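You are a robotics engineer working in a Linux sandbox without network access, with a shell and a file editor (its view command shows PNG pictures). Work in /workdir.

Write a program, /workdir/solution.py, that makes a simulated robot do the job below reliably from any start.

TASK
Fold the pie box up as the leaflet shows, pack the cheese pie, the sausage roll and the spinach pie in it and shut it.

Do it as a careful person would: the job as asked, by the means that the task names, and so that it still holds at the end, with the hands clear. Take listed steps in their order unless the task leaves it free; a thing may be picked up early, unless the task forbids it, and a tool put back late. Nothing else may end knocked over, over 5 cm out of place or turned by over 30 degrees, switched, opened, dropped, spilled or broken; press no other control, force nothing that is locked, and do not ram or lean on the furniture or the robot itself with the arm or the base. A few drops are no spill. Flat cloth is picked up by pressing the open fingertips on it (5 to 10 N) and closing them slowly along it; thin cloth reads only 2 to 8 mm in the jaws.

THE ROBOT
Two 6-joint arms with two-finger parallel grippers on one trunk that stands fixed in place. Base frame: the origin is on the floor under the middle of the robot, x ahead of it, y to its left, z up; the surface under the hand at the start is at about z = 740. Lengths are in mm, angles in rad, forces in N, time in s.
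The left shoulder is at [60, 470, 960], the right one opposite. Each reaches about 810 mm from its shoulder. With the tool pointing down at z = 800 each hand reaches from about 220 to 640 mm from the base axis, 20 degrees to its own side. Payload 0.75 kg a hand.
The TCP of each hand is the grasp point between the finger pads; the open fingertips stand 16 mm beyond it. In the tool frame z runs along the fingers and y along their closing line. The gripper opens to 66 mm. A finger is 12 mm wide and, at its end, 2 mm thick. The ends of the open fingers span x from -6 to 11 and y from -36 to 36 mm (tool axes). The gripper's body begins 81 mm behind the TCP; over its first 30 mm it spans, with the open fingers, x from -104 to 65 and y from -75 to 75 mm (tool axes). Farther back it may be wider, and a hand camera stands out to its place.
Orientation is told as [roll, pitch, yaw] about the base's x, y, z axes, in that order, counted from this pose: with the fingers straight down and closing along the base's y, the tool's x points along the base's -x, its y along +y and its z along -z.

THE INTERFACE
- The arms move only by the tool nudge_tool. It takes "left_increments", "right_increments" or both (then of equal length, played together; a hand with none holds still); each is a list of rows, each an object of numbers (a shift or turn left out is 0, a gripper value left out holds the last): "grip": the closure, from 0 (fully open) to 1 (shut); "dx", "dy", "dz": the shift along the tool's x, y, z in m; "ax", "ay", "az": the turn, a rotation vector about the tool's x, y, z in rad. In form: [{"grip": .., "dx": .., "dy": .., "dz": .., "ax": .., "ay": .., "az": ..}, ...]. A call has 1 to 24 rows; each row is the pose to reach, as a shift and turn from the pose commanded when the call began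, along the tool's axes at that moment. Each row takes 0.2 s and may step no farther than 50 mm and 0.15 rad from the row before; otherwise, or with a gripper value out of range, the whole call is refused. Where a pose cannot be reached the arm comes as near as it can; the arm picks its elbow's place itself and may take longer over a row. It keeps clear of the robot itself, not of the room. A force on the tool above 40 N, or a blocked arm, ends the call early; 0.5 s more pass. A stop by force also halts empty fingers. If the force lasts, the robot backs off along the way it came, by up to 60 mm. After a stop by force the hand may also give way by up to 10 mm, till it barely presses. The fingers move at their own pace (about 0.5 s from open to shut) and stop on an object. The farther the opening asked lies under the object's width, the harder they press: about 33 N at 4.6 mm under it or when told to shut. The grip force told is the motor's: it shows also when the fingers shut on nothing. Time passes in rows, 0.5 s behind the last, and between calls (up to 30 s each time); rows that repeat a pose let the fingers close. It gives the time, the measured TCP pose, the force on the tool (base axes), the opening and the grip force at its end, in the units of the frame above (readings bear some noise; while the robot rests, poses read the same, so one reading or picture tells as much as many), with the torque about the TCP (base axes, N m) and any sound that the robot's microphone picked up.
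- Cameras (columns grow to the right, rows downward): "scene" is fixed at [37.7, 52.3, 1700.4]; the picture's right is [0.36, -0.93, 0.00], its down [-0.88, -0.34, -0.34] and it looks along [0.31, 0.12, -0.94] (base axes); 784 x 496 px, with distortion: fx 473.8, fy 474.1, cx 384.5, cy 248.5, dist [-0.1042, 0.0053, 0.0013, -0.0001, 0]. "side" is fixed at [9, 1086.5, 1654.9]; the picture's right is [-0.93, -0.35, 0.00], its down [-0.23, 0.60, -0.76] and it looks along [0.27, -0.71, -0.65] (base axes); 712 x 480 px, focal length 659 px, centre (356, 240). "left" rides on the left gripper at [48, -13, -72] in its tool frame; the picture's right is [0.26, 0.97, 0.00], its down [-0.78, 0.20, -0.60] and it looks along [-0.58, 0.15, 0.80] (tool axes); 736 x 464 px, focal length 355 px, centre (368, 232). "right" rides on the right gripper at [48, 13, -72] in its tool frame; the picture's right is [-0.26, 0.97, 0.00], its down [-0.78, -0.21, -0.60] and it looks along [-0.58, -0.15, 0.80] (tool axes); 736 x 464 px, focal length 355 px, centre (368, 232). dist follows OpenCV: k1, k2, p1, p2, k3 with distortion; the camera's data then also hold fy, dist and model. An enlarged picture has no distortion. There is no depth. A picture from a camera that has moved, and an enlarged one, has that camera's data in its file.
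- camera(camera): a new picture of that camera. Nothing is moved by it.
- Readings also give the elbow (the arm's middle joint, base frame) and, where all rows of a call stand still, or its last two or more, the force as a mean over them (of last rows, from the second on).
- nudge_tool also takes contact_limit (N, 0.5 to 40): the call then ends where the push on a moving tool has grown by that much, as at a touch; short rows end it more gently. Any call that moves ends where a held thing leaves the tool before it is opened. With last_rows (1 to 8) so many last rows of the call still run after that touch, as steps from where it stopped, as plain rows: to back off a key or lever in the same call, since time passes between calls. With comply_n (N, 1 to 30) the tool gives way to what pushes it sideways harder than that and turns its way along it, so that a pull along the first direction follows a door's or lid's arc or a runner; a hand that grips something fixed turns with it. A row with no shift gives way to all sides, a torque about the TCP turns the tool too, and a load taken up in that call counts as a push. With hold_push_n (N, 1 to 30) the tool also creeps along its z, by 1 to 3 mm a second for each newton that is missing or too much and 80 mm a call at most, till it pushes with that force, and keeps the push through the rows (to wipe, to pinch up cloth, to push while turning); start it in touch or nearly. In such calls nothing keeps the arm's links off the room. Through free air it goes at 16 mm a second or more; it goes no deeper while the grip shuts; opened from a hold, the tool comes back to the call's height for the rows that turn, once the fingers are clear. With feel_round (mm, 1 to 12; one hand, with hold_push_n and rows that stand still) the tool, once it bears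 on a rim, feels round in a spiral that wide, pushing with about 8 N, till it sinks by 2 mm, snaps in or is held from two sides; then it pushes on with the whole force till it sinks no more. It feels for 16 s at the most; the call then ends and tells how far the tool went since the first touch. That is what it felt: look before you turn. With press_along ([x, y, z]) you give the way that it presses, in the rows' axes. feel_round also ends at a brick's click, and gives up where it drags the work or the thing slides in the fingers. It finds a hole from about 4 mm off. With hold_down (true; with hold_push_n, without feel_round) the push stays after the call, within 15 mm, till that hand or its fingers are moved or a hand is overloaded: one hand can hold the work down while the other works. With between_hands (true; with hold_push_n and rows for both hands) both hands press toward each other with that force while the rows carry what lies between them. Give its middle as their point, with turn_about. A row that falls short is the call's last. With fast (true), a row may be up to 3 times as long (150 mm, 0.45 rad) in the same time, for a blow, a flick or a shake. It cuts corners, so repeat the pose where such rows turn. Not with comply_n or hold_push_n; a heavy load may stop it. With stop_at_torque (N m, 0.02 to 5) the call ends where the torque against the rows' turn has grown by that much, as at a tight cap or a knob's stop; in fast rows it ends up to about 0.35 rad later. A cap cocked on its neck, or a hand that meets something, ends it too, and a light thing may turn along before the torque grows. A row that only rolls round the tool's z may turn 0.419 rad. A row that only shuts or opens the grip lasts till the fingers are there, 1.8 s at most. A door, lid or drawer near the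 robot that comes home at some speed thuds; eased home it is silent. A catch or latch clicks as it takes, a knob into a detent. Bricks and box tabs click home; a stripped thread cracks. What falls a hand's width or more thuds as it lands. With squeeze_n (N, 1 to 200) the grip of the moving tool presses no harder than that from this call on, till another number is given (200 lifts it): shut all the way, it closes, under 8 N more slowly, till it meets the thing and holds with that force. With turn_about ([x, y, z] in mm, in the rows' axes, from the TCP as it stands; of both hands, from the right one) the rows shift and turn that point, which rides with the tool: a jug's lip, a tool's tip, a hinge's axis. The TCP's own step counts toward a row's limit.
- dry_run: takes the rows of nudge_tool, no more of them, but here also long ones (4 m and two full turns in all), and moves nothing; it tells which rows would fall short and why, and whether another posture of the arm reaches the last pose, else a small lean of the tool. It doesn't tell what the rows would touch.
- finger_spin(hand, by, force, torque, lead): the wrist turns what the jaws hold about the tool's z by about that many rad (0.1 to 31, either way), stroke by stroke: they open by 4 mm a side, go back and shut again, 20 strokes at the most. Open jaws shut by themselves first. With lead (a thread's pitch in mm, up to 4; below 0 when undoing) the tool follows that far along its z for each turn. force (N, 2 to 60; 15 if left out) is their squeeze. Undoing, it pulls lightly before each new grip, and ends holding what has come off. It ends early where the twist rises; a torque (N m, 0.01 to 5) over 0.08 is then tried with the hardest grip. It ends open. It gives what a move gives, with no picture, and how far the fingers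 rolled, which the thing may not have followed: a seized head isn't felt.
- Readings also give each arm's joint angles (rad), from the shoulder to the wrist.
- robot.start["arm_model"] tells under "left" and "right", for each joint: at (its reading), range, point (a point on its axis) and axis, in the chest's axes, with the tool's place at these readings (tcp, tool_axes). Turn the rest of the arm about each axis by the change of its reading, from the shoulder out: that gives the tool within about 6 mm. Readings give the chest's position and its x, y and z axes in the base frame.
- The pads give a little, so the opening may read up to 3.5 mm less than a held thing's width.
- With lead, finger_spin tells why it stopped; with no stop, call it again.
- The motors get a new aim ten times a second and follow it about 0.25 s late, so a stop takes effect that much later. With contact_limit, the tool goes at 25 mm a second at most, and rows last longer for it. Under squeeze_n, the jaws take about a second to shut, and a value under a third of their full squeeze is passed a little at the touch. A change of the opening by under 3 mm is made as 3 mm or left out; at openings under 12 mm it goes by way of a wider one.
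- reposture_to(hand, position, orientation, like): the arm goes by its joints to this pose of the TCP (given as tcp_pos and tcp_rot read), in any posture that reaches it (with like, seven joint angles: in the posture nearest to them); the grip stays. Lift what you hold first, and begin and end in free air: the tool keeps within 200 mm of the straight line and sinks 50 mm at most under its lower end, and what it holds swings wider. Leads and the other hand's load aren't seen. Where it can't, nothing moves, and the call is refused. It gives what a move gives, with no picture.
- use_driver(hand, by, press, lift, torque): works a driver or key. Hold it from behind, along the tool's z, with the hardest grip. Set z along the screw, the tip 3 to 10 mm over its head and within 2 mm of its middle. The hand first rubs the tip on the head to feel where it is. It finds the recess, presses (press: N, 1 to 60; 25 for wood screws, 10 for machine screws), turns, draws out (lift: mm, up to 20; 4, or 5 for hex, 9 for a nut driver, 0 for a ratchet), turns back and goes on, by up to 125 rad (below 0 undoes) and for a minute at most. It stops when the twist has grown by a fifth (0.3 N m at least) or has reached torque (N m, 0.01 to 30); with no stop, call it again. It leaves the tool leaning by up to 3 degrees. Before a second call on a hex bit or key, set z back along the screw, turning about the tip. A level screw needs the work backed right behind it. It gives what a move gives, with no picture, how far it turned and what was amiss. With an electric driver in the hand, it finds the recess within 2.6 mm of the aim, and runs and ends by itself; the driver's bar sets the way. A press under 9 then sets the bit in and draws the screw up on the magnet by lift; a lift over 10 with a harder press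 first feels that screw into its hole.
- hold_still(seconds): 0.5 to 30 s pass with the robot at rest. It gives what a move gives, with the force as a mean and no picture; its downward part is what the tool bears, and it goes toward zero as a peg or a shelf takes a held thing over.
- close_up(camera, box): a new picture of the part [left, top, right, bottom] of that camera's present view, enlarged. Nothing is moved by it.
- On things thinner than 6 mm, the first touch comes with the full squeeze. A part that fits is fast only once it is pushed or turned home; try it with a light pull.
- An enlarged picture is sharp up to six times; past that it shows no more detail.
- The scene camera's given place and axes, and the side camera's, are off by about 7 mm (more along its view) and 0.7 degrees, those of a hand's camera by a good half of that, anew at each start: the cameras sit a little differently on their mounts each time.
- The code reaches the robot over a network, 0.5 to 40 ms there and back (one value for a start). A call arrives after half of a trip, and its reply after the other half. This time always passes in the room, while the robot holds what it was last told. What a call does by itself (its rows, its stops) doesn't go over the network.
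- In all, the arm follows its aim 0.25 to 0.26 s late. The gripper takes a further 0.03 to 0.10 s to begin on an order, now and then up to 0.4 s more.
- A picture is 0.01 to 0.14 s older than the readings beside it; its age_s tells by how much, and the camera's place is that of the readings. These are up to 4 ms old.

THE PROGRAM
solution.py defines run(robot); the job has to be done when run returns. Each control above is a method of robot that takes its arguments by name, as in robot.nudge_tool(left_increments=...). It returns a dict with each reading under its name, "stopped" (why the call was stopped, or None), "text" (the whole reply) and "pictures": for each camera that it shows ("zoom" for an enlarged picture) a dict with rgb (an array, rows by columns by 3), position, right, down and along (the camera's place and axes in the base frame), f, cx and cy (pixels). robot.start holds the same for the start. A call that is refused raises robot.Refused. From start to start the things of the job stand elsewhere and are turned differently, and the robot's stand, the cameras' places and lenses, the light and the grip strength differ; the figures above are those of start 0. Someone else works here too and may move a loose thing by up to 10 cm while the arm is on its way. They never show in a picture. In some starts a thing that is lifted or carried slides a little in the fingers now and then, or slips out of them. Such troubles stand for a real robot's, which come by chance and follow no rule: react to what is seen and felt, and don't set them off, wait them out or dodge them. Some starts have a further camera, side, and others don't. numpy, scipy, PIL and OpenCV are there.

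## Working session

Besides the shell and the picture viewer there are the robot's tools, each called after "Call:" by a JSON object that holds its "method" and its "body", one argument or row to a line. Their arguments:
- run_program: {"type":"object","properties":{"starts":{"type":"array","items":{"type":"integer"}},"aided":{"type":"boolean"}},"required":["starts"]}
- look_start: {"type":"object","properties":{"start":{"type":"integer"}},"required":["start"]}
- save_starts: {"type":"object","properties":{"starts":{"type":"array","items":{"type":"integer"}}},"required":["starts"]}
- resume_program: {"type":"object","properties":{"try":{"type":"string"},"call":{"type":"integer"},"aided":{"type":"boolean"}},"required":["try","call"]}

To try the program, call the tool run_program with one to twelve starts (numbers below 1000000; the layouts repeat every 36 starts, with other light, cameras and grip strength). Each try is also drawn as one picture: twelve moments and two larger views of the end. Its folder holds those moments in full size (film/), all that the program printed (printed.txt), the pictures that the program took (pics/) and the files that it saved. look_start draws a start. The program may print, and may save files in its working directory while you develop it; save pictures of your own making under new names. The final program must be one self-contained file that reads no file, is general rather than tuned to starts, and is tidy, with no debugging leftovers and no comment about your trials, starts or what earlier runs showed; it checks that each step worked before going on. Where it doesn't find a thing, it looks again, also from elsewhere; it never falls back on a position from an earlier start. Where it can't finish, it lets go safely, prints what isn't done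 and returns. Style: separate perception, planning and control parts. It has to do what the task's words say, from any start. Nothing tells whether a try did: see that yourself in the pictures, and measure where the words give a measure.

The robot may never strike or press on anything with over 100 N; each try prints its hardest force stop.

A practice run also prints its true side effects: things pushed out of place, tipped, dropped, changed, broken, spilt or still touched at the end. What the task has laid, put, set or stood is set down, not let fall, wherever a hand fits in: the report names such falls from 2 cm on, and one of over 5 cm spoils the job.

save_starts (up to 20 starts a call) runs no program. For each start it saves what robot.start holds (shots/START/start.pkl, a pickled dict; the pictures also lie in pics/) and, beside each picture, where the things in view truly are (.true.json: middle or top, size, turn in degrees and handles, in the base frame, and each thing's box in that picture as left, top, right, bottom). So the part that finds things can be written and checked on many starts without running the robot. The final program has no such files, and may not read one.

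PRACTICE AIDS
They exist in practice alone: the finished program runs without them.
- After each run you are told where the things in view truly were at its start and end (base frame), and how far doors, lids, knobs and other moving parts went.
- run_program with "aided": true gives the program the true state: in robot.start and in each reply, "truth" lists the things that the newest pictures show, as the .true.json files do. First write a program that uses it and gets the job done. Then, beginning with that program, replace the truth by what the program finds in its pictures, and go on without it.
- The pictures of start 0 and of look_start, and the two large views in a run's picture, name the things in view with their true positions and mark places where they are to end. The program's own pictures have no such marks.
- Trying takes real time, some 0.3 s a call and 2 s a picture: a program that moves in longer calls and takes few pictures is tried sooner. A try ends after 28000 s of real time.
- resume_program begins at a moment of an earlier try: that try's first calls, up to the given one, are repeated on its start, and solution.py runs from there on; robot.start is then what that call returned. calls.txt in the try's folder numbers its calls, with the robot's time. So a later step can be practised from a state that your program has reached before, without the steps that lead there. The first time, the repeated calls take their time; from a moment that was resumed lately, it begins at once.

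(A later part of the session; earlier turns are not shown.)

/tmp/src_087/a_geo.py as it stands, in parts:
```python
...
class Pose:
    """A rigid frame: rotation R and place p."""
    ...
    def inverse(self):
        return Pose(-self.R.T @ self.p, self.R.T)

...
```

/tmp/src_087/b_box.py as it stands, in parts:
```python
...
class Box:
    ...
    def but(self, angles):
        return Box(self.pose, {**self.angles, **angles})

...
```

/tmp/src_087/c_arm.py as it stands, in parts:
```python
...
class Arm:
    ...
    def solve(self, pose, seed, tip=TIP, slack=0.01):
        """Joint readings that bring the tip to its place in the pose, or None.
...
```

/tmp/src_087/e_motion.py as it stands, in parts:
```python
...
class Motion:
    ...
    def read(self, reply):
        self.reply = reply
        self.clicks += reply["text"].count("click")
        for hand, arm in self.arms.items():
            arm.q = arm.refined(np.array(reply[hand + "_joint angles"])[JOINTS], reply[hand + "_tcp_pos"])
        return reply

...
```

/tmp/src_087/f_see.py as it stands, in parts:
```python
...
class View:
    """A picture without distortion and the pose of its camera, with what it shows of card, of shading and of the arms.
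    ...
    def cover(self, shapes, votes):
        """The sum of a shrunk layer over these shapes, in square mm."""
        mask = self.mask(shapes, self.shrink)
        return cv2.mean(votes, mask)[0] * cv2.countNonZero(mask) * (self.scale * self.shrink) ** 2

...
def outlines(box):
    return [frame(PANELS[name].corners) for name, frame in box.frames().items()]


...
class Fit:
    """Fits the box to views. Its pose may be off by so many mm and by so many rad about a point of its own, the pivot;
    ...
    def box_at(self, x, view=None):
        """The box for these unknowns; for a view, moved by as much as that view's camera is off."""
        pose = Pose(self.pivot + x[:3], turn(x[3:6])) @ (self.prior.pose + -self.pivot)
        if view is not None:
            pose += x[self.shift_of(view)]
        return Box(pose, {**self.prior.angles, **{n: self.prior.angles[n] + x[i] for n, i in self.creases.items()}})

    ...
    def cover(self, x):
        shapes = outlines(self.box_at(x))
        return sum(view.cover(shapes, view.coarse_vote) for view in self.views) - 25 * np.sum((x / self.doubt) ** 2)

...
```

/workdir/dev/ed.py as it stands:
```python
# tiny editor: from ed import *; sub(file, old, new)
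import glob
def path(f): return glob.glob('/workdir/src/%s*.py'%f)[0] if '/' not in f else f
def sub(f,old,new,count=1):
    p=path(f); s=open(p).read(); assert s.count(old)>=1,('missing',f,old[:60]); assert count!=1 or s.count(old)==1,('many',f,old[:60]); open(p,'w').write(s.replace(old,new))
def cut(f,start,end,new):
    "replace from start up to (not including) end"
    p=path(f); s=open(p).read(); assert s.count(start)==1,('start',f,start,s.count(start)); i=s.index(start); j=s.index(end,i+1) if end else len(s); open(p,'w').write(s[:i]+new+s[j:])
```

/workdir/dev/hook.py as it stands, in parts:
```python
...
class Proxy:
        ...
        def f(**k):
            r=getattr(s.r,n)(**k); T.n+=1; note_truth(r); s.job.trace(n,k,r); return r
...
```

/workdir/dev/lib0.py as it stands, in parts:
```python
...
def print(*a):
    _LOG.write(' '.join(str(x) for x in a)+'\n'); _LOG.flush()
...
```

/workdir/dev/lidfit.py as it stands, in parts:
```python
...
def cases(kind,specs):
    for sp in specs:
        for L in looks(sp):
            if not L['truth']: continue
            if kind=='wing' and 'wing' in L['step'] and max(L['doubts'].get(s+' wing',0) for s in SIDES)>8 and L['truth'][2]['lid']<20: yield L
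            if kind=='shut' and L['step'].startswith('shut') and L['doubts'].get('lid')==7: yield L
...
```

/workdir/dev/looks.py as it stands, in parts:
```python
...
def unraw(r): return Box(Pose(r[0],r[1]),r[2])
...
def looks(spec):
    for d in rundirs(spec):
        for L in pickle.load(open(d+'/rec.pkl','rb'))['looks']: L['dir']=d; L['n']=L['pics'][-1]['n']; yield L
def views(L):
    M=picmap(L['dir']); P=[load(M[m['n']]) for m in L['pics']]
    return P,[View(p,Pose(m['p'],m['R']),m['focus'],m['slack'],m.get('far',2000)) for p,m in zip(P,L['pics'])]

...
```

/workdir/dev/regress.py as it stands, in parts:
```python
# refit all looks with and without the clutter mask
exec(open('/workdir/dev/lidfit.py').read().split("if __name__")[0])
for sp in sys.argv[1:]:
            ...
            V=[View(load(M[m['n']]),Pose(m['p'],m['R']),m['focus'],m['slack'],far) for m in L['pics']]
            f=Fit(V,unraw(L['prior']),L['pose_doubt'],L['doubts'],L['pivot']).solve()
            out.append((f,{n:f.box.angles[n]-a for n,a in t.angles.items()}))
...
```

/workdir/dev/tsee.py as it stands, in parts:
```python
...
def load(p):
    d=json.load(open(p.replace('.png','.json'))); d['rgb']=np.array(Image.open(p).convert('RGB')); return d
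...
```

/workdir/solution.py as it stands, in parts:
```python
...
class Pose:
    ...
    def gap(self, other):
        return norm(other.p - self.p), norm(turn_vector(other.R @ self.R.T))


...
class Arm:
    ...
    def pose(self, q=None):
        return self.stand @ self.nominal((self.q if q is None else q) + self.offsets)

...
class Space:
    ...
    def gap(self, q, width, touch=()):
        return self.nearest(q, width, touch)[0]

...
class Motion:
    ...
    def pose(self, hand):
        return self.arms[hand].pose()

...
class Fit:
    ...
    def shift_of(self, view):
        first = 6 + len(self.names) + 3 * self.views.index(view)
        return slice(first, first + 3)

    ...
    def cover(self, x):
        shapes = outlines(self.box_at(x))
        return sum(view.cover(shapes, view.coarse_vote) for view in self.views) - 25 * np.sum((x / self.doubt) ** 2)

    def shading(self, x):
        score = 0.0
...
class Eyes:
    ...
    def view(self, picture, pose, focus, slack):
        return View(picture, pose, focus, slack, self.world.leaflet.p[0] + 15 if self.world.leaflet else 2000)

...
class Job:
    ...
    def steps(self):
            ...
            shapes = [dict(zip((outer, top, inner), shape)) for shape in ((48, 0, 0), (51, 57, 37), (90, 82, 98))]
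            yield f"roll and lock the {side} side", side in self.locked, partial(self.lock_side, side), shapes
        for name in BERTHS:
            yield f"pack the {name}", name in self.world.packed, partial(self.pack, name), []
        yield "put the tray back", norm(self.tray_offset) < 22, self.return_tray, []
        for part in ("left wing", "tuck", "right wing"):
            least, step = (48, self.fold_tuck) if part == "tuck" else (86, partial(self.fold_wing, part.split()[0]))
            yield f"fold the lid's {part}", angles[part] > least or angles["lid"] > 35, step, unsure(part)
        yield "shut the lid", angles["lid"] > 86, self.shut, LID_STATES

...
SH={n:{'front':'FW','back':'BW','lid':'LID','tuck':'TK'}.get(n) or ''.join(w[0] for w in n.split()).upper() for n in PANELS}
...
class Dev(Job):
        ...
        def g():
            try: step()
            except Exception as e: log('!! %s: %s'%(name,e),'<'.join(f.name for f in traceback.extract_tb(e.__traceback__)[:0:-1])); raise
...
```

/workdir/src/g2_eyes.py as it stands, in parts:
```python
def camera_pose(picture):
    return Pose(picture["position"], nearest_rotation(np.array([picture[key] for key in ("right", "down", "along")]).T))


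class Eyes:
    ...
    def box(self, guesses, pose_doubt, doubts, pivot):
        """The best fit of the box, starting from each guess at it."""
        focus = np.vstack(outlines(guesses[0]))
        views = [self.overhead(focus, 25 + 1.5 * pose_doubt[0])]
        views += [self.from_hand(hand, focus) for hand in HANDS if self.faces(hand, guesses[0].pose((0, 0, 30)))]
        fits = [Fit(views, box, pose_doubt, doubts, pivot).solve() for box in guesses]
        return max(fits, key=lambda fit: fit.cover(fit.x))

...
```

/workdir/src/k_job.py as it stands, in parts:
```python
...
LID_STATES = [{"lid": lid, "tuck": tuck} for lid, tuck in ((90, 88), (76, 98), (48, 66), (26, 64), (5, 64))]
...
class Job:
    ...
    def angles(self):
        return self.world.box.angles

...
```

View /tmp/m.png

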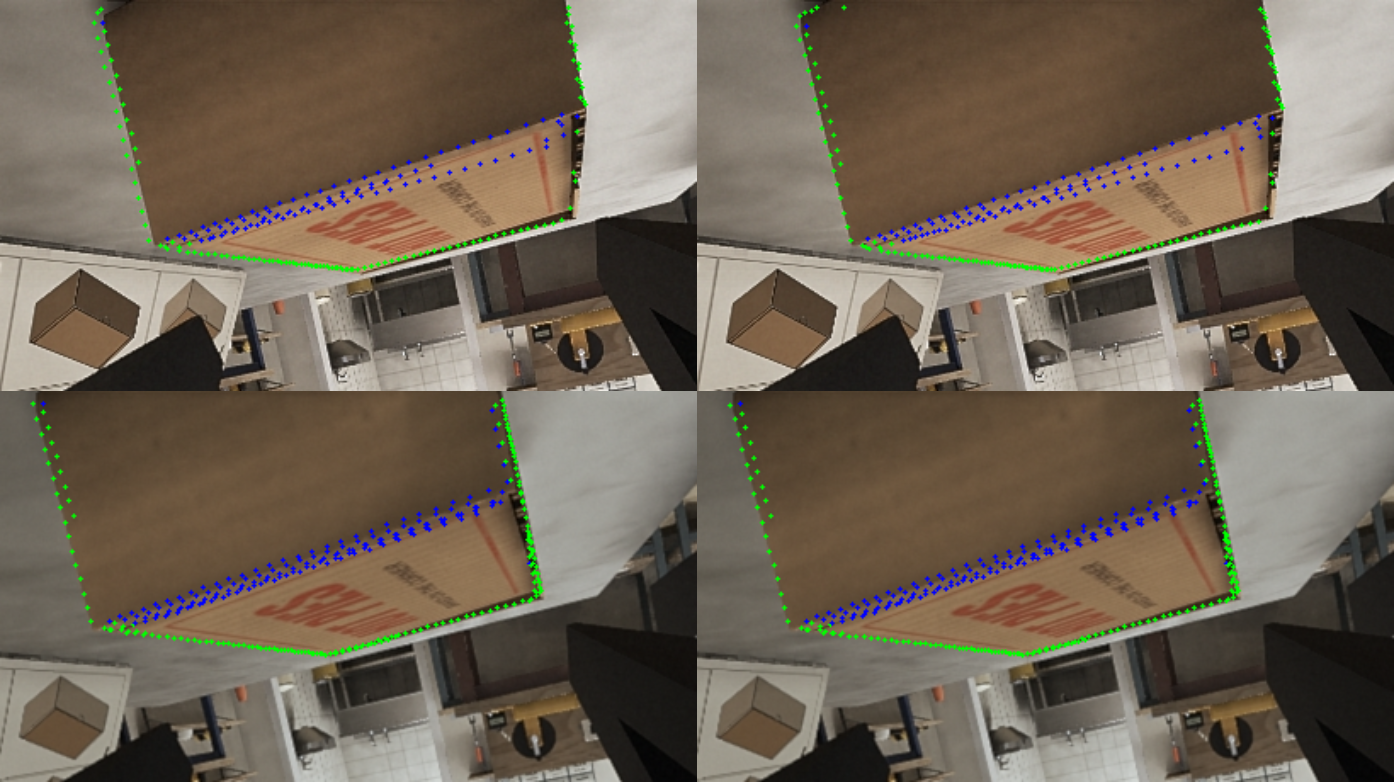

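```bash
cd /workdir; grep -h "cal \|blank err" runs/089_start122/log.txt runs/089_start64/log.txt runs/087_start110/log.txt runs/087_start78/log.txt | cut -c1-160; cat dev/handerr.py; grep "spot" runs/089_start122/log.txt
```

```text
  cal left [-0.7 -0.4 -0.3  1.   4.1 -1.9] [-0.8  1.9 -0. ] [1.5 1.2 0. ]
  cal right [ 0.3 -0.3 -0.3  0.8 -2.2 -0.3] [-3.2 -0.5  3.2] [-2.2 -1.4 -1.2]
  blank err [-4.3 -4.3  0. ] [0.  0.  1.2] leaflet [604.1 282.1 740. ] tray [ 458. -126.  740.] ['cheese pie', 'sausage roll', 'spinach pie']
  cal left [ 0.3 -0.1 -0.  -2.1 -0.   2.6] [ 0.9 -3.1 -3.2] [-1.  -1.4  1.9]
  cal right [ 0.2  0.   0.  -1.8  0.6  0.6] [ 0.6 -2.3  0.7] [ 0.3  0.9 -0.2]
  blank err [ 0.5 -1.9  0. ] [ 0.   0.  -0.2] leaflet [661.9 230.  740. ] tray [ 419. -123.  740.] ['cheese pie', 'sausage roll', 'spinach pie']
  cal left [-0.2 -0.2  0.1 -0.   0.9  0.6] [-1.5 -0.6 -3. ] [0.1 0.4 0.9]
  cal right [ 0.2  0.   0.2 -0.1 -1.9  1.8] [ 0.9 -3.1 -0.6] [-1.1 -0.3 -0.1]
  blank err [-1.1 -1.9  0. ] [0.  0.  0.8] leaflet [610.3 122.  740. ] tray [ 380. -186.  740.] ['cheese pie', 'sausage roll', 'spinach pie']
  cal left [-0.1 -0.3  0.1 -0.3 -1.4  0.4] [4.6 2.1 4.6] [-1.1 -0.3 -0.1]
  cal right [-0.4 -0.  -0.1  2.6 -1.4  1.3] [-2.  -0.6 -2.6] [ 0.5 -0.5  0.4]
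  blank err [1.  4.2 0. ] [0.  0.  0.4] leaflet [659.5 103.9 740. ] tray [ 458. -231.  740.] ['sausage roll', 'cheese pie', 'spinach pie']
exec(open('/workdir/dev/looks.py').read())
for L in looks(sys.argv[1]):
    if len(L['pics'])<2: continue
    P,V=views(L); tb=unraw(L['truth']); g=unraw(L['got'])
    sc=Fit(V[:1],tb,lying(6,2),{}).solve().box
    for v in V[1:]:
        v.slack=0; f=Fit([v],sc,floating(8,3),{}).solve()
        if f.agreement<0.7 or f.matched<25: continue
        h=min(L['arms'],key=lambda h:norm(L['arms'][h][0]-v.pose.p)); p=Pose(*L['arms'][h][:2]); C=sc.pose@f.box.pose.inverse()
        sd=np.sqrt(np.diag(f.covariance))[:3]
        print(L['dir'][-2:],L['n'],h[0],'tip',fv(p(TIP)),'z',fv(p.R[:,2],1),'err',fv(C(p(TIP))-p(TIP),1),'rot',fv(deg(turn_vector(C.R)),1),f.matched,'sd',fv(sd,1))
  spot #337 ch [2 11] +2 sa [0 13] +4
  spot #340 ch [3 8] +0 sa [3 10] +0
  spot #358 ch [-0 -0] +2
  spot #362 sa [2 11] +0
  spot #365 sa [2 6] +0
  spot #382 ch [-0 1] -0 sa [1 2] +6
  spot #386 sp [2 12] +0
  spot #389 sp [3 9] +0
  spot #407 ch [-1 -1] -0 sa [1 2] +9 sp [-1 1] +0
```

```bash
cd /workdir; cat > /tmp/t4.py <<'E'
import sys; specs=sys.argv[1:]; sys.argv=['x']; __name__='m'
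exec(open('/workdir/dev/lidfit.py').read())
def cov2(f):
    return sum(v.cover(outlines(f.box_at(f.x,v)),v.coarse_vote) for v in f.views)-25*np.sum((f.x/f.doubt)**2)
def rep(tag,V,L):
    bx=unraw(L['prior']); fits=[Fit(V,bx.but(g),L['pose_doubt'],L['doubts'],L['pivot']).solve() for g in LID_STATES]
    a=fits[0]
    print(tag,' | '.join('%.0f: %d %d %d'%(f.box.angles['lid'],f.cover(f.x)-a.cover(a.x),cov2(f)-cov2(a),f.matched-f.missed-a.matched+a.missed) for f in fits),flush=True)
for L in cases('shut',specs):
    P,V=views(L); n=len({round(m['p'][0]) for m in L['pics']}); rep(L['dir'][-11:]+' %.0f'%L['truth'][2]['lid'],V[-n:],L)
    if L['dir'].endswith('089_start122'):
        ref=P
        for a,b in (('564','565'),('579','580'),('595','596'),('611','612')):
            Q=[load('/workdir/runs/088_start122/pics/%s_zoom.png'%n) for n in (a,b)]
            rep(a,[View(p,camera_pose(p)@camera_pose(r).inverse()@Pose(m['p'],m['R']),m['focus'],m['slack'],m['far']) for p,r,m in zip(Q,ref,L['pics'])],L)
E
python3 /tmp/t4.py 89 70:16 71:16 72:16 69:4 69:6 > /tmp/s1.txt & python3 /tmp/t4.py 87 > /tmp/s2.txt; wait; cat /tmp/s1.txt /tmp/s2.txt; cat dev/regress.py
```

```text
89_start122 91 88: 0 0 0 | 88: -56 -67 -38 | 76: -434 -1220 -28 | 64: -853 -1894 -84 | 32: -8513 -9576 -106
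564 88: 0 0 0 | 88: -52 -56 -39 | 68: -324 -1215 -80 | 65: -988 -1937 -82 | 33: -8738 -9960 -97
579 88: 0 0 0 | 88: -118 -120 -1 | 69: -328 -1163 -95 | 67: -961 -1868 -99 | 15: -11403 -11967 -228
595 88: 0 0 0 | 88: -98 -89 -3 | 73: -572 -1212 -67 | 72: -1208 -1856 -77 | 14: -11287 -12102 -168
611 88: 0 0 0 | 88: -126 -112 0 | 68: -280 -1226 -94 | 68: -1137 -2034 -86 | 41: -5561 -7176 -118
089_start64 92 88: 0 0 0 | 88: -31 -69 -48 | 88: -1076 -1076 -2 | 69: -2805 -2917 -128 | 16: -14242 -14434 -212
089_start66 91 89: 0 0 0 | 89: -57 -51 -45 | 89: -1078 -1081 -1 | 73: -2518 -2266 -41 | 51: -5913 -6039 -169
070_start16 79 79: 0 0 0 | 79: 37 69 -20 | 79: -794 -762 0 | 62: -2224 -2156 -53 | 13: -13045 -13499 -248
070_start16 81 81: 0 0 0 | 81: 7 12 -25 | 81: -832 -819 1 | 52: -5507 -4725 -167 | 38: -8938 -9104 -359
071_start16 81 81: 0 0 0 | 81: 27 17 -17 | 80: -785 -843 -3 | 68: -2078 -2073 -43 | 36: -9139 -9290 -328
071_start16 81 81: 0 0 0 | 81: 9 42 -24 | 81: -823 -820 0 | 38: -8237 -8351 -351 | 38: -8718 -8836 -350
072_start16 88 90: 0 0 0 | 86: -124 -27 -5 | 63: -2045 -1919 -54 | 64: -2680 -2559 -54 | 38: -9335 -9283 -326
87_start110 92 88: 0 0 0 | 88: -51 -75 -38 | 70: -1347 -1459 -97 | 68: -2170 -2320 -74 | 53: -4980 -5225 -84
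87_start111 92 88: 0 0 0 | 88: -62 -91 -64 | 88: -1087 -1077 1 | 73: -2441 -2548 -109 | 51: -7074 -7609 -332
87_start116 92 88: 0 0 0 | 88: -55 -46 -40 | 68: -988 -1047 -38 | 67: -1723 -1784 -40 | 43: -5835 -5939 -95
87_start121 91 88: 0 0 0 | 88: -61 -49 -47 | 88: -1063 -1062 1 | 74: -2604 -2521 -61 | 48: -7371 -7598 -238
087_start73 91 88: 0 0 0 | 87: -86 -66 -9 | 66: -1040 -1010 -139 | 64: -1768 -1724 -142 | 26: -11059 -11218 -159
087_start76 90 88: 0 0 0 | 88: -69 -92 -43 | 88: -1066 -1064 0 | 75: -2198 -2395 -48 | 50: -7481 -7977 -309
087_start77 91 89: 0 0 0 | 89: -35 -51 -39 | 89: -1067 -1074 -29 | 68: -2665 -2878 -104 | 33: -10612 -11095 -79
087_start78 91 88: 0 0 0 | 88: -79 -34 -48 | 88: -1084 -1073 -1 | 72: -2107 -2227 -57 | 50: -5182 -6054 -183
087_start79 91 88: 0 0 0 | 88: -81 -97 -35 | 88: -1039 -1046 -32 | 66: -3091 -3230 -151 | 55: -5362 -5988 -183
087_start82 91 88: 0 0 0 | 88: -57 -87 -54 | 74: -1358 -1367 -62 | 65: -2321 -2354 -139 | 52: -3898 -4214 -210
087_start83 92 89: 0 0 0 | 88: -137 -34 16 | 89: -1040 -948 -59 | 68: -2997 -2938 -179 | 8: -16595 -16594 -233
087_start84 92 89: 0 0 0 | 89: -80 -72 -42 | 57: -1577 -1696 -146 | 58: -2046 -2232 -147 | 51: -4484 -4677 -244
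# refit all looks with and without the clutter mask
exec(open('/workdir/dev/lidfit.py').read().split("if __name__")[0])
for sp in sys.argv[1:]:
    E=[]
    for L in looks(sp):
        if not L['truth'] or L['step'].startswith('shut'): continue
        M=picmap(L['dir']); t=unraw(L['truth']); out=[]
        for far in (2000,leaf(L['dir']).p[0]+15):
            V=[View(load(M[m['n']]),Pose(m['p'],m['R']),m['focus'],m['slack'],far) for m in L['pics']]
            f=Fit(V,unraw(L['prior']),L['pose_doubt'],L['doubts'],L['pivot']).solve()
            out.append((f,{n:f.box.angles[n]-a for n,a in t.angles.items()}))
        (f0,e0),(f1,e1)=out; E.append([np.sqrt(np.mean(np.square(list(e.values())))) for e in (e0,e1)])
        ch=['%s %+.0f>%+.0f'%(SH[n],e0[n],e1[n]) for n in e0 if abs(e0[n]-e1[n])>2]
        if ch or f0.box.pose.gap(f1.box.pose)[0]>1: print(sp,L['n'],L['step'],'%.2f>%.2f'%(f0.agreement,f1.agreement),'%.1fmm'%f0.box.pose.gap(f1.box.pose)[0],*ch,flush=True)
    print(sp,len(E),np.round(np.mean(E,0),2).tolist())
```

```bash
cd /workdir; python3 - <<'E'
import sys; sys.path.insert(0,'dev')
from ed import sub
sub('f_', '''        shapes = outlines(self.box_at(x))
        return sum(view.cover(shapes, view.coarse_vote) for view in self.views) - 25 * np.sum((x / self.doubt) ** 2)
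''', '''        shapes = outlines(self.box_at(x))
        covers = [view.cover([shape + x[self.shift_of(view)] for shape in shapes], view.coarse_vote) for view in self.views]
        return sum(covers) - 25 * np.sum((x / self.doubt) ** 2)
''')
sub('k_', 'angles["lid"] > 86', 'angles["lid"] > 85')
E
cat > /tmp/t5.py <<'E'
import sys; specs=sys.argv[1:]; sys.argv=['x']; __name__='m'
exec(open('/workdir/dev/lidfit.py').read())
for sp in specs:
    n=0
    for L in looks(sp):
        if not L['truth'] or L['step'].startswith('shut'): continue
        P,V=views(L); g=unraw(L['got']); t=unraw(L['truth'])
        f=Fit(V,unraw(L['prior']),L['pose_doubt'],L['doubts'],L['pivot']).solve(); n+=1
        ch=['%s %+.0f>%+.0f'%(SH[k],g.angles[k]-a,f.box.angles[k]-a) for k,a in t.angles.items() if abs(g.angles[k]-f.box.angles[k])>2]
        if ch or g.pose.gap(f.box.pose)[0]>1: print(sp,L['n'],L['step'],'%.1fmm'%g.pose.gap(f.box.pose)[0],*ch,flush=True)
    print(sp,n)
E
python3 /tmp/t5.py 89:122 87:78 87:110 > /tmp/s1.txt & python3 /tmp/t5.py 89:64 87:111 87:82 > /tmp/s2.txt; wait; cat /tmp/s1.txt /tmp/s2.txt; ./mk final; cp solution.py dev/final_090.py
```

```text
89:122 50
87:78 53
87:110 54
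89:64 52
87:111 185 raise the front wall 0.4mm LFE +10>+4
87:111 58
87:82 50
```

Call:
{"method": "run_program", "body": {
  "starts": [32,33,34,35,144,145,146,147,148,149,150,151],
  "aided": false
}}

```text
start 32: the program ran to its end; ended at 870 s after 515 calls; force stops 0; side effects: none; picture: runs/090_start32/film.png
truly, at the start (base frame, mm): pie box middle [307.0, 112.0, 741.0], turned -77.0 degrees; cheese pie middle [507.0, -225.0, 754.0], turned 142.0 degrees; pie box inside top [311.0, 113.0, 742.0], turned -77.0 degrees; sausage roll middle [453.0, -294.0, 755.0], turned 142.0 degrees; spinach pie middle [399.0, -364.0, 754.0], turned 142.0 degrees; pie box right outer wall middle [334.0, -8.0, 741.0], turned to -0.0 degrees (shut 90.0, open 0.0); pie box right back ear middle [419.0, 20.0, 741.0], turned to 0.0 degrees (shut 90.0, open 0.0); pie box right wall top middle [342.0, -41.0, 741.0], turned to 0.0 degrees (shut 90.0, open 0.0); pie box back wall middle [396.0, 132.0, 741.0], turned to -0.0 degrees (shut 90.0, open 0.0); pie box right inner wall middle [349.0, -74.0, 741.0], turned to 0.0 degrees (shut 90.0, open 0.0); pie box right front ear middle [245.0, -19.0, 741.0], turned to -0.0 degrees (shut 90.0, open 0.0); pie box front wall middle [219.0, 93.0, 741.0], turned to 0.0 degrees (shut 90.0, open 0.0); pie box right lid wing middle [507.0, 48.0, 741.0], turned to 0.0 degrees (shut 90.0, open 0.0); pie box lid middle [483.0, 152.0, 741.0], turned to -0.0 degrees (shut 90.0, open 0.0); pastry tray middle [453.0, -294.0, 744.0], turned 142.0 degrees; pie box left back ear middle [369.0, 243.0, 741.0], turned to 0.0 degrees (shut 90.0, open 0.0)
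truly, at the end (base frame, mm): pie box middle [386.0, 153.0, 741.0], turned -84.0 degrees; cheese pie middle [371.0, 191.0, 752.0], turned 5.0 degrees; pie box inside top [390.0, 153.0, 742.0], turned -84.0 degrees; sausage roll middle [428.0, 128.0, 753.0], turned 94.0 degrees; spinach pie middle [378.0, 114.0, 752.0], turned -48.0 degrees; pie box left wall top middle [377.0, 241.0, 805.0], turned to 89.3 degrees (shut 90.0, open 0.0); pie box left outer wall middle [377.0, 244.0, 773.0], turned to 89.6 degrees (shut 90.0, open 0.0); pie box left front ear middle [344.0, 238.0, 772.0], turned to 89.5 degrees (shut 90.0, open 0.0); pie box left lid wing middle [378.0, 235.0, 779.0], turned to 91.2 degrees (shut 90.0, open 0.0); pie box left inner wall middle [377.0, 238.0, 774.0], turned to 90.1 degrees (shut 90.0, open 0.0); pie box left back ear middle [409.0, 244.0, 771.0], turned to 89.5 degrees (shut 90.0, open 0.0); pastry tray middle [453.0, -294.0, 744.0], turned 142.0 degrees; dehumidifier fan middle [480.0, -740.0, 910.0], turned to -0.0 degrees (shut 0.0, open 360.0); pie box lid middle [386.0, 153.0, 803.0], turned to 91.5 degrees (shut 90.0, open 0.0); pie box front wall middle [327.0, 147.0, 773.0], turned to 89.4 degrees (shut 90.0, open 0.0); pie box tuck flap middle [329.0, 148.0, 772.0], turned to 88.1 degrees (shut 90.0, open 0.0)
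truly, parts that move: pie box right outer wall turns from 90 (shut) to 0 (open) degrees: -0 at the start, -2.3 to 90.4 on the way, 89.6 at the end; pie box right back ear turns from 90 (shut) to 0 (open) degrees: 0 at the start, -20.9 to 156.2 on the way, 89.5 at the end; pie box right wall top turns from 90 (shut) to 0 (open) degrees: 0 at the start, -0.1 to 103.2 on the way, 89.3 at the end; pie box back wall turns from 90 (shut) to 0 (open) degrees: -0 at the start, -0 to 148 on the way, 90.6 at the end; pie box right inner wall turns from 90 (shut) to 0 (open) degrees: 0 at the start, 0 to 105.4 on the way, 90.1 at the end; pie box right front ear turns from 90 (shut) to 0 (open) degrees: -0 at the start, -6 to 152.6 on the way, 89.5 at the end; pie box front wall turns from 90 (shut) to 0 (open) degrees: 0 at the start, -0.3 to 142.8 on the way, 89.4 at the end; pie box right lid wing turns from 90 (shut) to 0 (open) degrees: 0 at the start, 0 to 152.2 on the way, 89.6 at the end
The box is folded, packed and shut.

start 33: the program ran to its end; ended at 887 s after 513 calls; force stops 0; side effects: none; picture: runs/090_start33/film.png
truly, at the start (base frame, mm): pie box middle [320.0, 168.0, 741.0], turned -103.0 degrees; cheese pie middle [341.0, -161.0, 754.0], turned -82.0 degrees; pie box inside top [324.0, 168.0, 742.0], turned -103.0 degrees; sausage roll middle [428.0, -149.0, 755.0], turned -82.0 degrees; spinach pie middle [515.0, -137.0, 754.0], turned -82.0 degrees; pie box back wall middle [408.0, 147.0, 741.0], turned to -0.0 degrees (shut 90.0, open 0.0); pastry tray middle [428.0, -149.0, 744.0], turned -82.0 degrees; pie box right outer wall middle [292.0, 49.0, 741.0], turned to -0.0 degrees (shut 90.0, open 0.0); pie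 box front wall middle [233.0, 190.0, 741.0], turned to 0.0 degrees (shut 90.0, open 0.0); pie box right back ear middle [380.0, 36.0, 741.0], turned to 0.0 degrees (shut 90.0, open 0.0); pie box right front ear middle [207.0, 78.0, 741.0], turned to -0.0 degrees (shut 90.0, open 0.0); pie box right wall top middle [284.0, 16.0, 741.0], turned to 0.0 degrees (shut 90.0, open 0.0); pie box left outer wall middle [349.0, 288.0, 741.0], turned to -0.0 degrees (shut 90.0, open 0.0); pie box left back ear middle [434.0, 259.0, 741.0], turned to 0.0 degrees (shut 90.0, open 0.0); pie box right inner wall middle [276.0, -17.0, 741.0], turned to 0.0 degrees (shut 90.0, open 0.0); pie box left front ear middle [261.0, 300.0, 741.0], turned to -0.0 degrees (shut 90.0, open 0.0)
truly, at the end (base frame, mm): pie box middle [376.0, 153.0, 741.0], turned -85.0 degrees; cheese pie middle [360.0, 190.0, 752.0], turned 4.0 degrees; pie box inside top [380.0, 154.0, 742.0], turned -85.0 degrees; sausage roll middle [418.0, 126.0, 753.0], turned 94.0 degrees; spinach pie middle [361.0, 113.0, 752.0], turned 73.0 degrees; dehumidifier fan middle [480.0, -640.0, 910.0], turned to -0.0 degrees (shut 0.0, open 360.0); pie box left wall top middle [368.0, 242.0, 805.0], turned to 88.1 degrees (shut 90.0, open 0.0); pie box left outer wall middle [367.0, 244.0, 773.0], turned to 89.6 degrees (shut 90.0, open 0.0); pie box left lid wing middle [368.0, 235.0, 779.0], turned to 90.4 degrees (shut 90.0, open 0.0); pie box left front ear middle [335.0, 239.0, 772.0], turned to 89.5 degrees (shut 90.0, open 0.0); pie box left inner wall middle [368.0, 239.0, 774.0], turned to 91.3 degrees (shut 90.0, open 0.0); pie box left back ear middle [400.0, 245.0, 771.0], turned to 89.5 degrees (shut 90.0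, open 0.0); pie box lid middle [376.0, 153.0, 803.0], turned to 91.5 degrees (shut 90.0, open 0.0); pie box front wall middle [317.0, 148.0, 773.0], turned to 89.4 degrees (shut 90.0, open 0.0); pie box tuck flap middle [319.0, 148.0, 772.0], turned to 88.1 degrees (shut 90.0, open 0.0); pie box back wall middle [433.0, 159.0, 773.0], turned to 90.6 degrees (shut 90.0, open 0.0)
truly, parts that move: pie box back wall turns from 90 (shut) to 0 (open) degrees: -0 at the start, -0 to 146.9 on the way, 90.6 at the end; pie box right outer wall turns from 90 (shut) to 0 (open) degrees: -0 at the start, -2.5 to 90.4 on the way, 89.6 at the end; pie box front wall turns from 90 (shut) to 0 (open) degrees: 0 at the start, -0.1 to 143.8 on the way, 89.4 at the end; pie box right back ear turns from 90 (shut) to 0 (open) degrees: 0 at the start, -18.6 to 155 on the way, 89.5 at the end; pie box right front ear turns from 90 (shut) to 0 (open) degrees: -0 at the start, -6.4 to 152.5 on the way, 89.5 at the end; pie box right wall top turns from 90 (shut) to 0 (open) degrees: 0 at the start, -0.4 to 102.5 on the way, 88.5 at the end; pie box left outer wall turns from 90 (shut) to 0 (open) degrees: -0 at the start, -0.2 to 90.4 on the way, 89.6 at the end; pie box left back ear turns from 90 (shut) to 0 (open) degrees: 0 at the start, -22.2 to 157.1 on the way, 89.5 at the end
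The box is folded, packed and shut.

start 34: the program ran to its end; ended at 910 s after 524 calls; force stops 0; side effects: none; picture: runs/090_start34/film.png
truly, at the start (base frame, mm): pie box middle [328.0, 244.0, 741.0], turned -104.0 degrees; cheese pie middle [555.0, -116.0, 754.0], turned 87.0 degrees; pie box inside top [332.0, 243.0, 742.0], turned -104.0 degrees; sausage roll middle [467.0, -112.0, 755.0], turned 87.0 degrees; spinach pie middle [379.0, -107.0, 754.0], turned 87.0 degrees; pie box left back ear middle [441.0, 335.0, 741.0], turned to 0.0 degrees (shut 90.0, open 0.0); pie box back wall middle [416.0, 223.0, 741.0], turned to -0.0 degrees (shut 90.0, open 0.0); pie box left lid wing middle [529.0, 305.0, 741.0], turned to 0.0 degrees (shut 90.0, open 0.0); pie box lid middle [503.0, 202.0, 741.0], turned to -0.0 degrees (shut 90.0, open 0.0); pie box left outer wall middle [357.0, 364.0, 741.0], turned to -0.0 degrees (shut 90.0, open 0.0); pie box left wall top middle [365.0, 397.0, 741.0], turned to 0.0 degrees (shut 90.0, open 0.0); pie box left inner wall middle [373.0, 430.0, 741.0], turned to 0.0 degrees (shut 90.0, open 0.0); pie box right back ear middle [387.0, 112.0, 741.0], turned to 0.0 degrees (shut 90.0, open 0.0); pie box tuck flap middle [587.0, 182.0, 741.0], turned to -0.0 degrees (shut 90.0, open 0.0); pie box right lid wing middle [479.0, 98.0, 741.0], turned to 0.0 degrees (shut 90.0, open 0.0); pie box left front ear middle [269.0, 376.0, 741.0], turned to -0.0 degrees (shut 90.0, open 0.0)
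truly, at the end (base frame, mm): pie box middle [373.0, 153.0, 741.0], turned -85.0 degrees; cheese pie middle [358.0, 189.0, 752.0], turned 5.0 degrees; pie box inside top [377.0, 153.0, 742.0], turned -85.0 degrees; sausage roll middle [412.0, 124.0, 753.0], turned -87.0 degrees; spinach pie middle [368.0, 113.0, 752.0], turned -133.0 degrees; dehumidifier fan middle [480.0, -590.0, 910.0], turned to -0.0 degrees (shut 0.0, open 360.0); pie box left wall top middle [365.0, 241.0, 805.0], turned to 88.8 degrees (shut 90.0, open 0.0); pie box left outer wall middle [365.0, 244.0, 773.0], turned to 89.6 degrees (shut 90.0, open 0.0); pie box left lid wing middle [366.0, 234.0, 779.0], turned to 91.8 degrees (shut 90.0, open 0.0); pie box left front ear middle [333.0, 239.0, 772.0], turned to 89.5 degrees (shut 90.0, open 0.0); pie box left inner wall middle [366.0, 239.0, 774.0], turned to 90.5 degrees (shut 90.0, open 0.0); dehumidifier switch middle [351.0, -770.0, 915.0], turned to -0.0 degrees (shut 0.0, open 56.0); pie box left back ear middle [397.0, 244.0, 771.0], turned to 89.5 degrees (shut 90.0, open 0.0); pie box lid middle [373.0, 153.0, 803.0], turned to 91.2 degrees (shut 90.0, open 0.0); pie box front wall middle [314.0, 148.0, 773.0], turned to 89.4 degrees (shut 90.0, open 0.0); pie box tuck flap middle [316.0, 148.0, 772.0], turned to 88.4 degrees (shut 90.0, open 0.0)
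truly, parts that move: pie box left back ear turns from 90 (shut) to 0 (open) degrees: 0 at the start, -24.6 to 159.8 on the way, 89.5 at the end; pie box back wall turns from 90 (shut) to 0 (open) degrees: -0 at the start, -0 to 146.7 on the way, 90.8 at the end; pie box left lid wing turns from 90 (shut) to 0 (open) degrees: 0 at the start, 0 to 155 on the way, 91.8 at the end; pie box lid turns from 90 (shut) to 0 (open) degrees: -0 at the start, -1.4 to 91.2 on the way, 91.2 at the end; pie box left outer wall turns from 90 (shut) to 0 (open) degrees: -0 at the start, -0.5 to 90.4 on the way, 89.6 at the end; pie box left wall top turns from 90 (shut) to 0 (open) degrees: 0 at the start, -0.3 to 103.5 on the way, 88.8 at the end; pie box left inner wall turns from 90 (shut) to 0 (open) degrees: 0 at the start, 0 to 107.6 on the way, 90.5 at the end; pie box right back ear turns from 90 (shut) to 0 (open) degrees: 0 at the start, -18.3 to 162.3 on the way, 89.5 at the end
The box is folded, packed and shut.

start 35: the program ran to its end; ended at 951 s after 552 calls; force stops 0; side effects: none; picture: runs/090_start35/film.png
truly, at the start (base frame, mm): pie box middle [303.0, 65.0, 741.0], turned -60.0 degrees; cheese pie middle [281.0, -335.0, 755.0], turned -6.0 degrees; pie box inside top [306.0, 67.0, 742.0], turned -60.0 degrees; sausage roll middle [290.0, -247.0, 756.0], turned -6.0 degrees; spinach pie middle [299.0, -160.0, 755.0], turned -6.0 degrees; pie box back wall middle [382.0, 109.0, 741.0], turned to -0.1 degrees (shut 90.0, open 0.0); pie box right back ear middle [436.0, 9.0, 741.0], turned to -0.0 degrees (shut 90.0, open 0.0); pie box right outer wall middle [363.0, -42.0, 741.0], turned to -0.1 degrees (shut 90.0,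 open 0.0); pie box front wall middle [224.0, 20.0, 741.0], turned to 0.0 degrees (shut 90.0, open 0.0); pie box lid middle [459.0, 153.0, 741.0], turned to 0.0 degrees (shut 90.0, open 0.0); pie box left back ear middle [324.0, 208.0, 741.0], turned to -0.0 degrees (shut 90.0, open 0.0); pie box right wall top middle [380.0, -72.0, 741.0], turned to 0.0 degrees (shut 90.0, open 0.0); pie box left outer wall middle [242.0, 172.0, 741.0], turned to -0.0 degrees (shut 90.0, open 0.0); pie box right front ear middle [282.0, -79.0, 741.0], turned to -0.0 degrees (shut 90.0, open 0.0); pie box right lid wing middle [513.0, 61.0, 741.0], turned to -0.0 degrees (shut 90.0, open 0.0); pie box right inner wall middle [397.0, -102.0, 741.0], turned to 0.0 degrees (shut 90.0, open 0.0)
truly, at the end (base frame, mm): pie box middle [378.0, 149.0, 741.0], turned -86.0 degrees; cheese pie middle [357.0, 188.0, 752.0], turned -177.0 degrees; pie box inside top [382.0, 150.0, 742.0], turned -86.0 degrees; sausage roll middle [419.0, 122.0, 753.0], turned -87.0 degrees; dehumidifier fan middle [480.0, -690.0, 910.0], turned to -0.0 degrees (shut 0.0, open 360.0); pie box left wall top middle [371.0, 238.0, 805.0], turned to 87.7 degrees (shut 90.0, open 0.0); pie box left outer wall middle [371.0, 240.0, 773.0], turned to 89.6 degrees (shut 90.0, open 0.0); pie box left lid wing middle [371.0, 231.0, 779.0], turned to 90.3 degrees (shut 90.0, open 0.0); pie box left inner wall middle [371.0, 235.0, 774.0], turned to 91.6 degrees (shut 90.0, open 0.0); pie box left back ear middle [403.0, 240.0, 771.0], turned to 89.5 degrees (shut 90.0, open 0.0); pastry tray middle [291.0, -251.0, 744.0], turned -5.0 degrees; pie box lid middle [378.0, 149.0, 803.0], turned to 91.5 degrees (shut 90.0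, open 0.0); pie box front wall middle [319.0, 145.0, 773.0], turned to 89.4 degrees (shut 90.0, open 0.0); pie box tuck flap middle [321.0, 145.0, 772.0], turned to 88.1 degrees (shut 90.0, open 0.0); pie box back wall middle [436.0, 154.0, 773.0], turned to 90.6 degrees (shut 90.0, open 0.0)
truly, parts that move: pie box back wall turns from 90 (shut) to 0 (open) degrees: -0.1 at the start, -0.1 to 147.1 on the way, 90.6 at the end; pie box right back ear turns from 90 (shut) to 0 (open) degrees: -0 at the start, -19.2 to 152.1 on the way, 89.5 at the end; pie box right outer wall turns from 90 (shut) to 0 (open) degrees: -0.1 at the start, -0.1 to 90.4 on the way, 89.6 at the end; pie box front wall turns from 90 (shut) to 0 (open) degrees: 0 at the start, 0 to 143.5 on the way, 89.4 at the end; pie box lid turns from 90 (shut) to 0 (open) degrees: 0 at the start, -2 to 91.5 on the way, 91.5 at the end; pie box left back ear turns from 90 (shut) to 0 (open) degrees: -0 at the start, -26 to 146.8 on the way, 89.5 at the end; pie box right wall top turns from 90 (shut) to 0 (open) degrees: 0 at the start, -0.2 to 103 on the way, 89.3 at the end; pie box left outer wall turns from 90 (shut) to 0 (open) degrees: -0 at the start, -0.9 to 90.4 on the way, 89.6 at the end
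Could not raise the back wall: a hand could not reach its place
The box is folded, packed and shut.

start 144: the program ran to its end; ended at 1018 s after 575 calls; force stops 0; side effects: none; picture: runs/090_start144/film.png
truly, at the start (base frame, mm): pie box middle [322.0, 276.0, 741.0], turned -76.0 degrees; cheese pie middle [302.0, -76.0, 754.0], turned -78.0 degrees; pie box inside top [326.0, 277.0, 742.0], turned -76.0 degrees; sausage roll middle [388.0, -57.0, 755.0], turned -78.0 degrees; spinach pie middle [474.0, -39.0, 754.0], turned -78.0 degrees; pie box back wall middle [410.0, 298.0, 741.0], turned to -0.0 degrees (shut 90.0, open 0.0); pastry tray middle [388.0, -57.0, 744.0], turned -78.0 degrees; pie box lid middle [496.0, 320.0, 741.0], turned to -0.0 degrees (shut 90.0, open 0.0); pie box left back ear middle [380.0, 409.0, 741.0], turned to 0.0 degrees (shut 90.0, open 0.0); pie box right back ear middle [436.0, 187.0, 741.0], turned to 0.0 degrees (shut 90.0, open 0.0); pie box left outer wall middle [292.0, 395.0, 741.0], turned to -0.0 degrees (shut 90.0, open 0.0); pie box right outer wall middle [352.0, 157.0, 741.0], turned to -0.0 degrees (shut 90.0, open 0.0); pie box right inner wall middle [369.0, 91.0, 741.0], turned to 0.0 degrees (shut 90.0, open 0.0); pie box left lid wing middle [472.0, 424.0, 741.0], turned to 0.0 degrees (shut 90.0, open 0.0); pie box right lid wing middle [524.0, 217.0, 741.0], turned to 0.0 degrees (shut 90.0, open 0.0); pie box front wall middle [235.0, 254.0, 741.0], turned to 0.0 degrees (shut 90.0, open 0.0)
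truly, at the end (base frame, mm): pie box middle [376.0, 151.0, 741.0], turned -86.0 degrees; cheese pie middle [361.0, 189.0, 752.0], turned 1.0 degrees; pie box inside top [380.0, 151.0, 742.0], turned -86.0 degrees; sausage roll middle [418.0, 124.0, 753.0], turned 94.0 degrees; spinach pie middle [363.0, 113.0, 752.0], turned 62.0 degrees; dehumidifier fan middle [480.0, -540.0, 910.0], turned to -0.0 degrees (shut 0.0, open 360.0); dehumidifier switch middle [352.0, -720.0, 915.0], turned to -0.0 degrees (shut 0.0, open 56.0); pie box left wall top middle [370.0, 239.0, 805.0], turned to 89.3 degrees (shut 90.0, open 0.0); pie box left outer wall middle [370.0, 242.0, 773.0], turned to 89.6 degrees (shut 90.0, open 0.0); pie box left lid wing middle [371.0, 233.0, 779.0], turned to 90.9 degrees (shut 90.0, open 0.0); pie box left front ear middle [337.0, 237.0, 772.0], turned to 89.5 degrees (shut 90.0, open 0.0); pie box left inner wall middle [370.0, 237.0, 774.0], turned to 90.1 degrees (shut 90.0, open 0.0); pie box left back ear middle [402.0, 241.0, 771.0], turned to 89.5 degrees (shut 90.0, open 0.0); pie box lid middle [377.0, 151.0, 803.0], turned to 91.5 degrees (shut 90.0, open 0.0); pie box front wall middle [317.0, 147.0, 773.0], turned to 89.4 degrees (shut 90.0, open 0.0); pie box tuck flap middle [320.0, 147.0, 772.0], turned to 88.1 degrees (shut 90.0, open 0.0)
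truly, parts that move: pie box back wall turns from 90 (shut) to 0 (open) degrees: -0 at the start, -0 to 147.6 on the way, 90.6 at the end; pie box lid turns from 90 (shut) to 0 (open) degrees: -0 at the start, -0.8 to 91.5 on the way, 91.5 at the end; pie box left back ear turns from 90 (shut) to 0 (open) degrees: 0 at the start, -28.2 to 148.8 on the way, 89.5 at the end; pie box right back ear turns from 90 (shut) to 0 (open) degrees: 0 at the start, -7.5 to 160.7 on the way, 89.5 at the end; pie box left outer wall turns from 90 (shut) to 0 (open) degrees: -0 at the start, -0.7 to 90.4 on the way, 89.6 at the end; pie box right outer wall turns from 90 (shut) to 0 (open) degrees: -0 at the start, -0.4 to 90.4 on the way, 89.6 at the end; pie box right inner wall turns from 90 (shut) to 0 (open) degrees: 0 at the start, 0 to 104.4 on the way, 89.9 at the end; pie box left lid wing turns from 90 (shut) to 0 (open) degrees: 0 at the start, 0 to 153.5 on the way, 90.9 at the end
Could not pack the cheese pie: there is no room for the box
The box is folded, packed and shut.

start 145: the program ran to its end; ended at 891 s after 514 calls; force stops 0; side effects: none; picture: runs/090_start145/film.png
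truly, at the start (base frame, mm): pie box middle [371.0, 172.0, 741.0], turned -96.0 degrees; cheese pie middle [526.0, -306.0, 754.0], turned 54.0 degrees; pie box inside top [375.0, 171.0, 742.0], turned -96.0 degrees; sausage roll middle [455.0, -255.0, 755.0], turned 54.0 degrees; spinach pie middle [383.0, -203.0, 754.0], turned 54.0 degrees; pastry tray middle [455.0, -255.0, 744.0], turned 54.0 degrees; pie box right outer wall middle [359.0, 49.0, 741.0], turned to -0.0 degrees (shut 90.0, open 0.0); pie box right front ear middle [271.0, 67.0, 741.0], turned to -0.0 degrees (shut 90.0, open 0.0); pie box right wall top middle [356.0, 15.0, 741.0], turned to 0.0 degrees (shut 90.0, open 0.0); pie box right inner wall middle [352.0, -18.0, 741.0], turned to 0.0 degrees (shut 90.0, open 0.0); pie box front wall middle [281.0, 181.0, 741.0], turned to 0.0 degrees (shut 90.0, open 0.0); pie box right back ear middle [448.0, 49.0, 741.0], turned to 0.0 degrees (shut 90.0, open 0.0); pie box back wall middle [461.0, 163.0, 741.0], turned to -0.0 degrees (shut 90.0, open 0.0); pie box right lid wing middle [541.0, 48.0, 741.0], turned to 0.0 degrees (shut 90.0, open 0.0); pie box left outer wall middle [383.0, 294.0, 741.0], turned to -0.0 degrees (shut 90.0, open 0.0); pie box left front ear middle [294.0, 294.0, 741.0], turned to -0.0 degrees (shut 90.0, open 0.0)
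truly, at the end (base frame, mm): pie box middle [377.0, 153.0, 741.0], turned -86.0 degrees; cheese pie middle [362.0, 188.0, 752.0], turned -177.0 degrees; pie box inside top [381.0, 153.0, 742.0], turned -86.0 degrees; sausage roll middle [417.0, 125.0, 753.0], turned -85.0 degrees; spinach pie middle [364.0, 113.0, 752.0], turned -153.0 degrees; pie box left wall top middle [371.0, 242.0, 805.0], turned to 87.8 degrees (shut 90.0, open 0.0); pie box left outer wall middle [371.0, 244.0, 773.0], turned to 89.6 degrees (shut 90.0, open 0.0); pie box left lid wing middle [371.0, 235.0, 779.0], turned to 90.2 degrees (shut 90.0, open 0.0); pie box left front ear middle [338.0, 239.0, 772.0], turned to 89.5 degrees (shut 90.0, open 0.0); dehumidifier fan middle [530.0, -690.0, 910.0], turned to -0.0 degrees (shut 0.0, open 360.0); pie box left inner wall middle [371.0, 239.0, 774.0], turned to 91.5 degrees (shut 90.0, open 0.0); pie box left back ear middle [403.0, 244.0, 771.0], turned to 89.5 degrees (shut 90.0, open 0.0); pastry tray middle [455.0, -255.0, 744.0], turned 54.0 degrees; pie box lid middle [377.0, 153.0, 803.0], turned to 91.3 degrees (shut 90.0, open 0.0); pie box front wall middle [318.0, 149.0, 773.0], turned to 89.4 degrees (shut 90.0, open 0.0); pie box tuck flap middle [320.0, 149.0, 772.0], turned to 88.3 degrees (shut 90.0, open 0.0)
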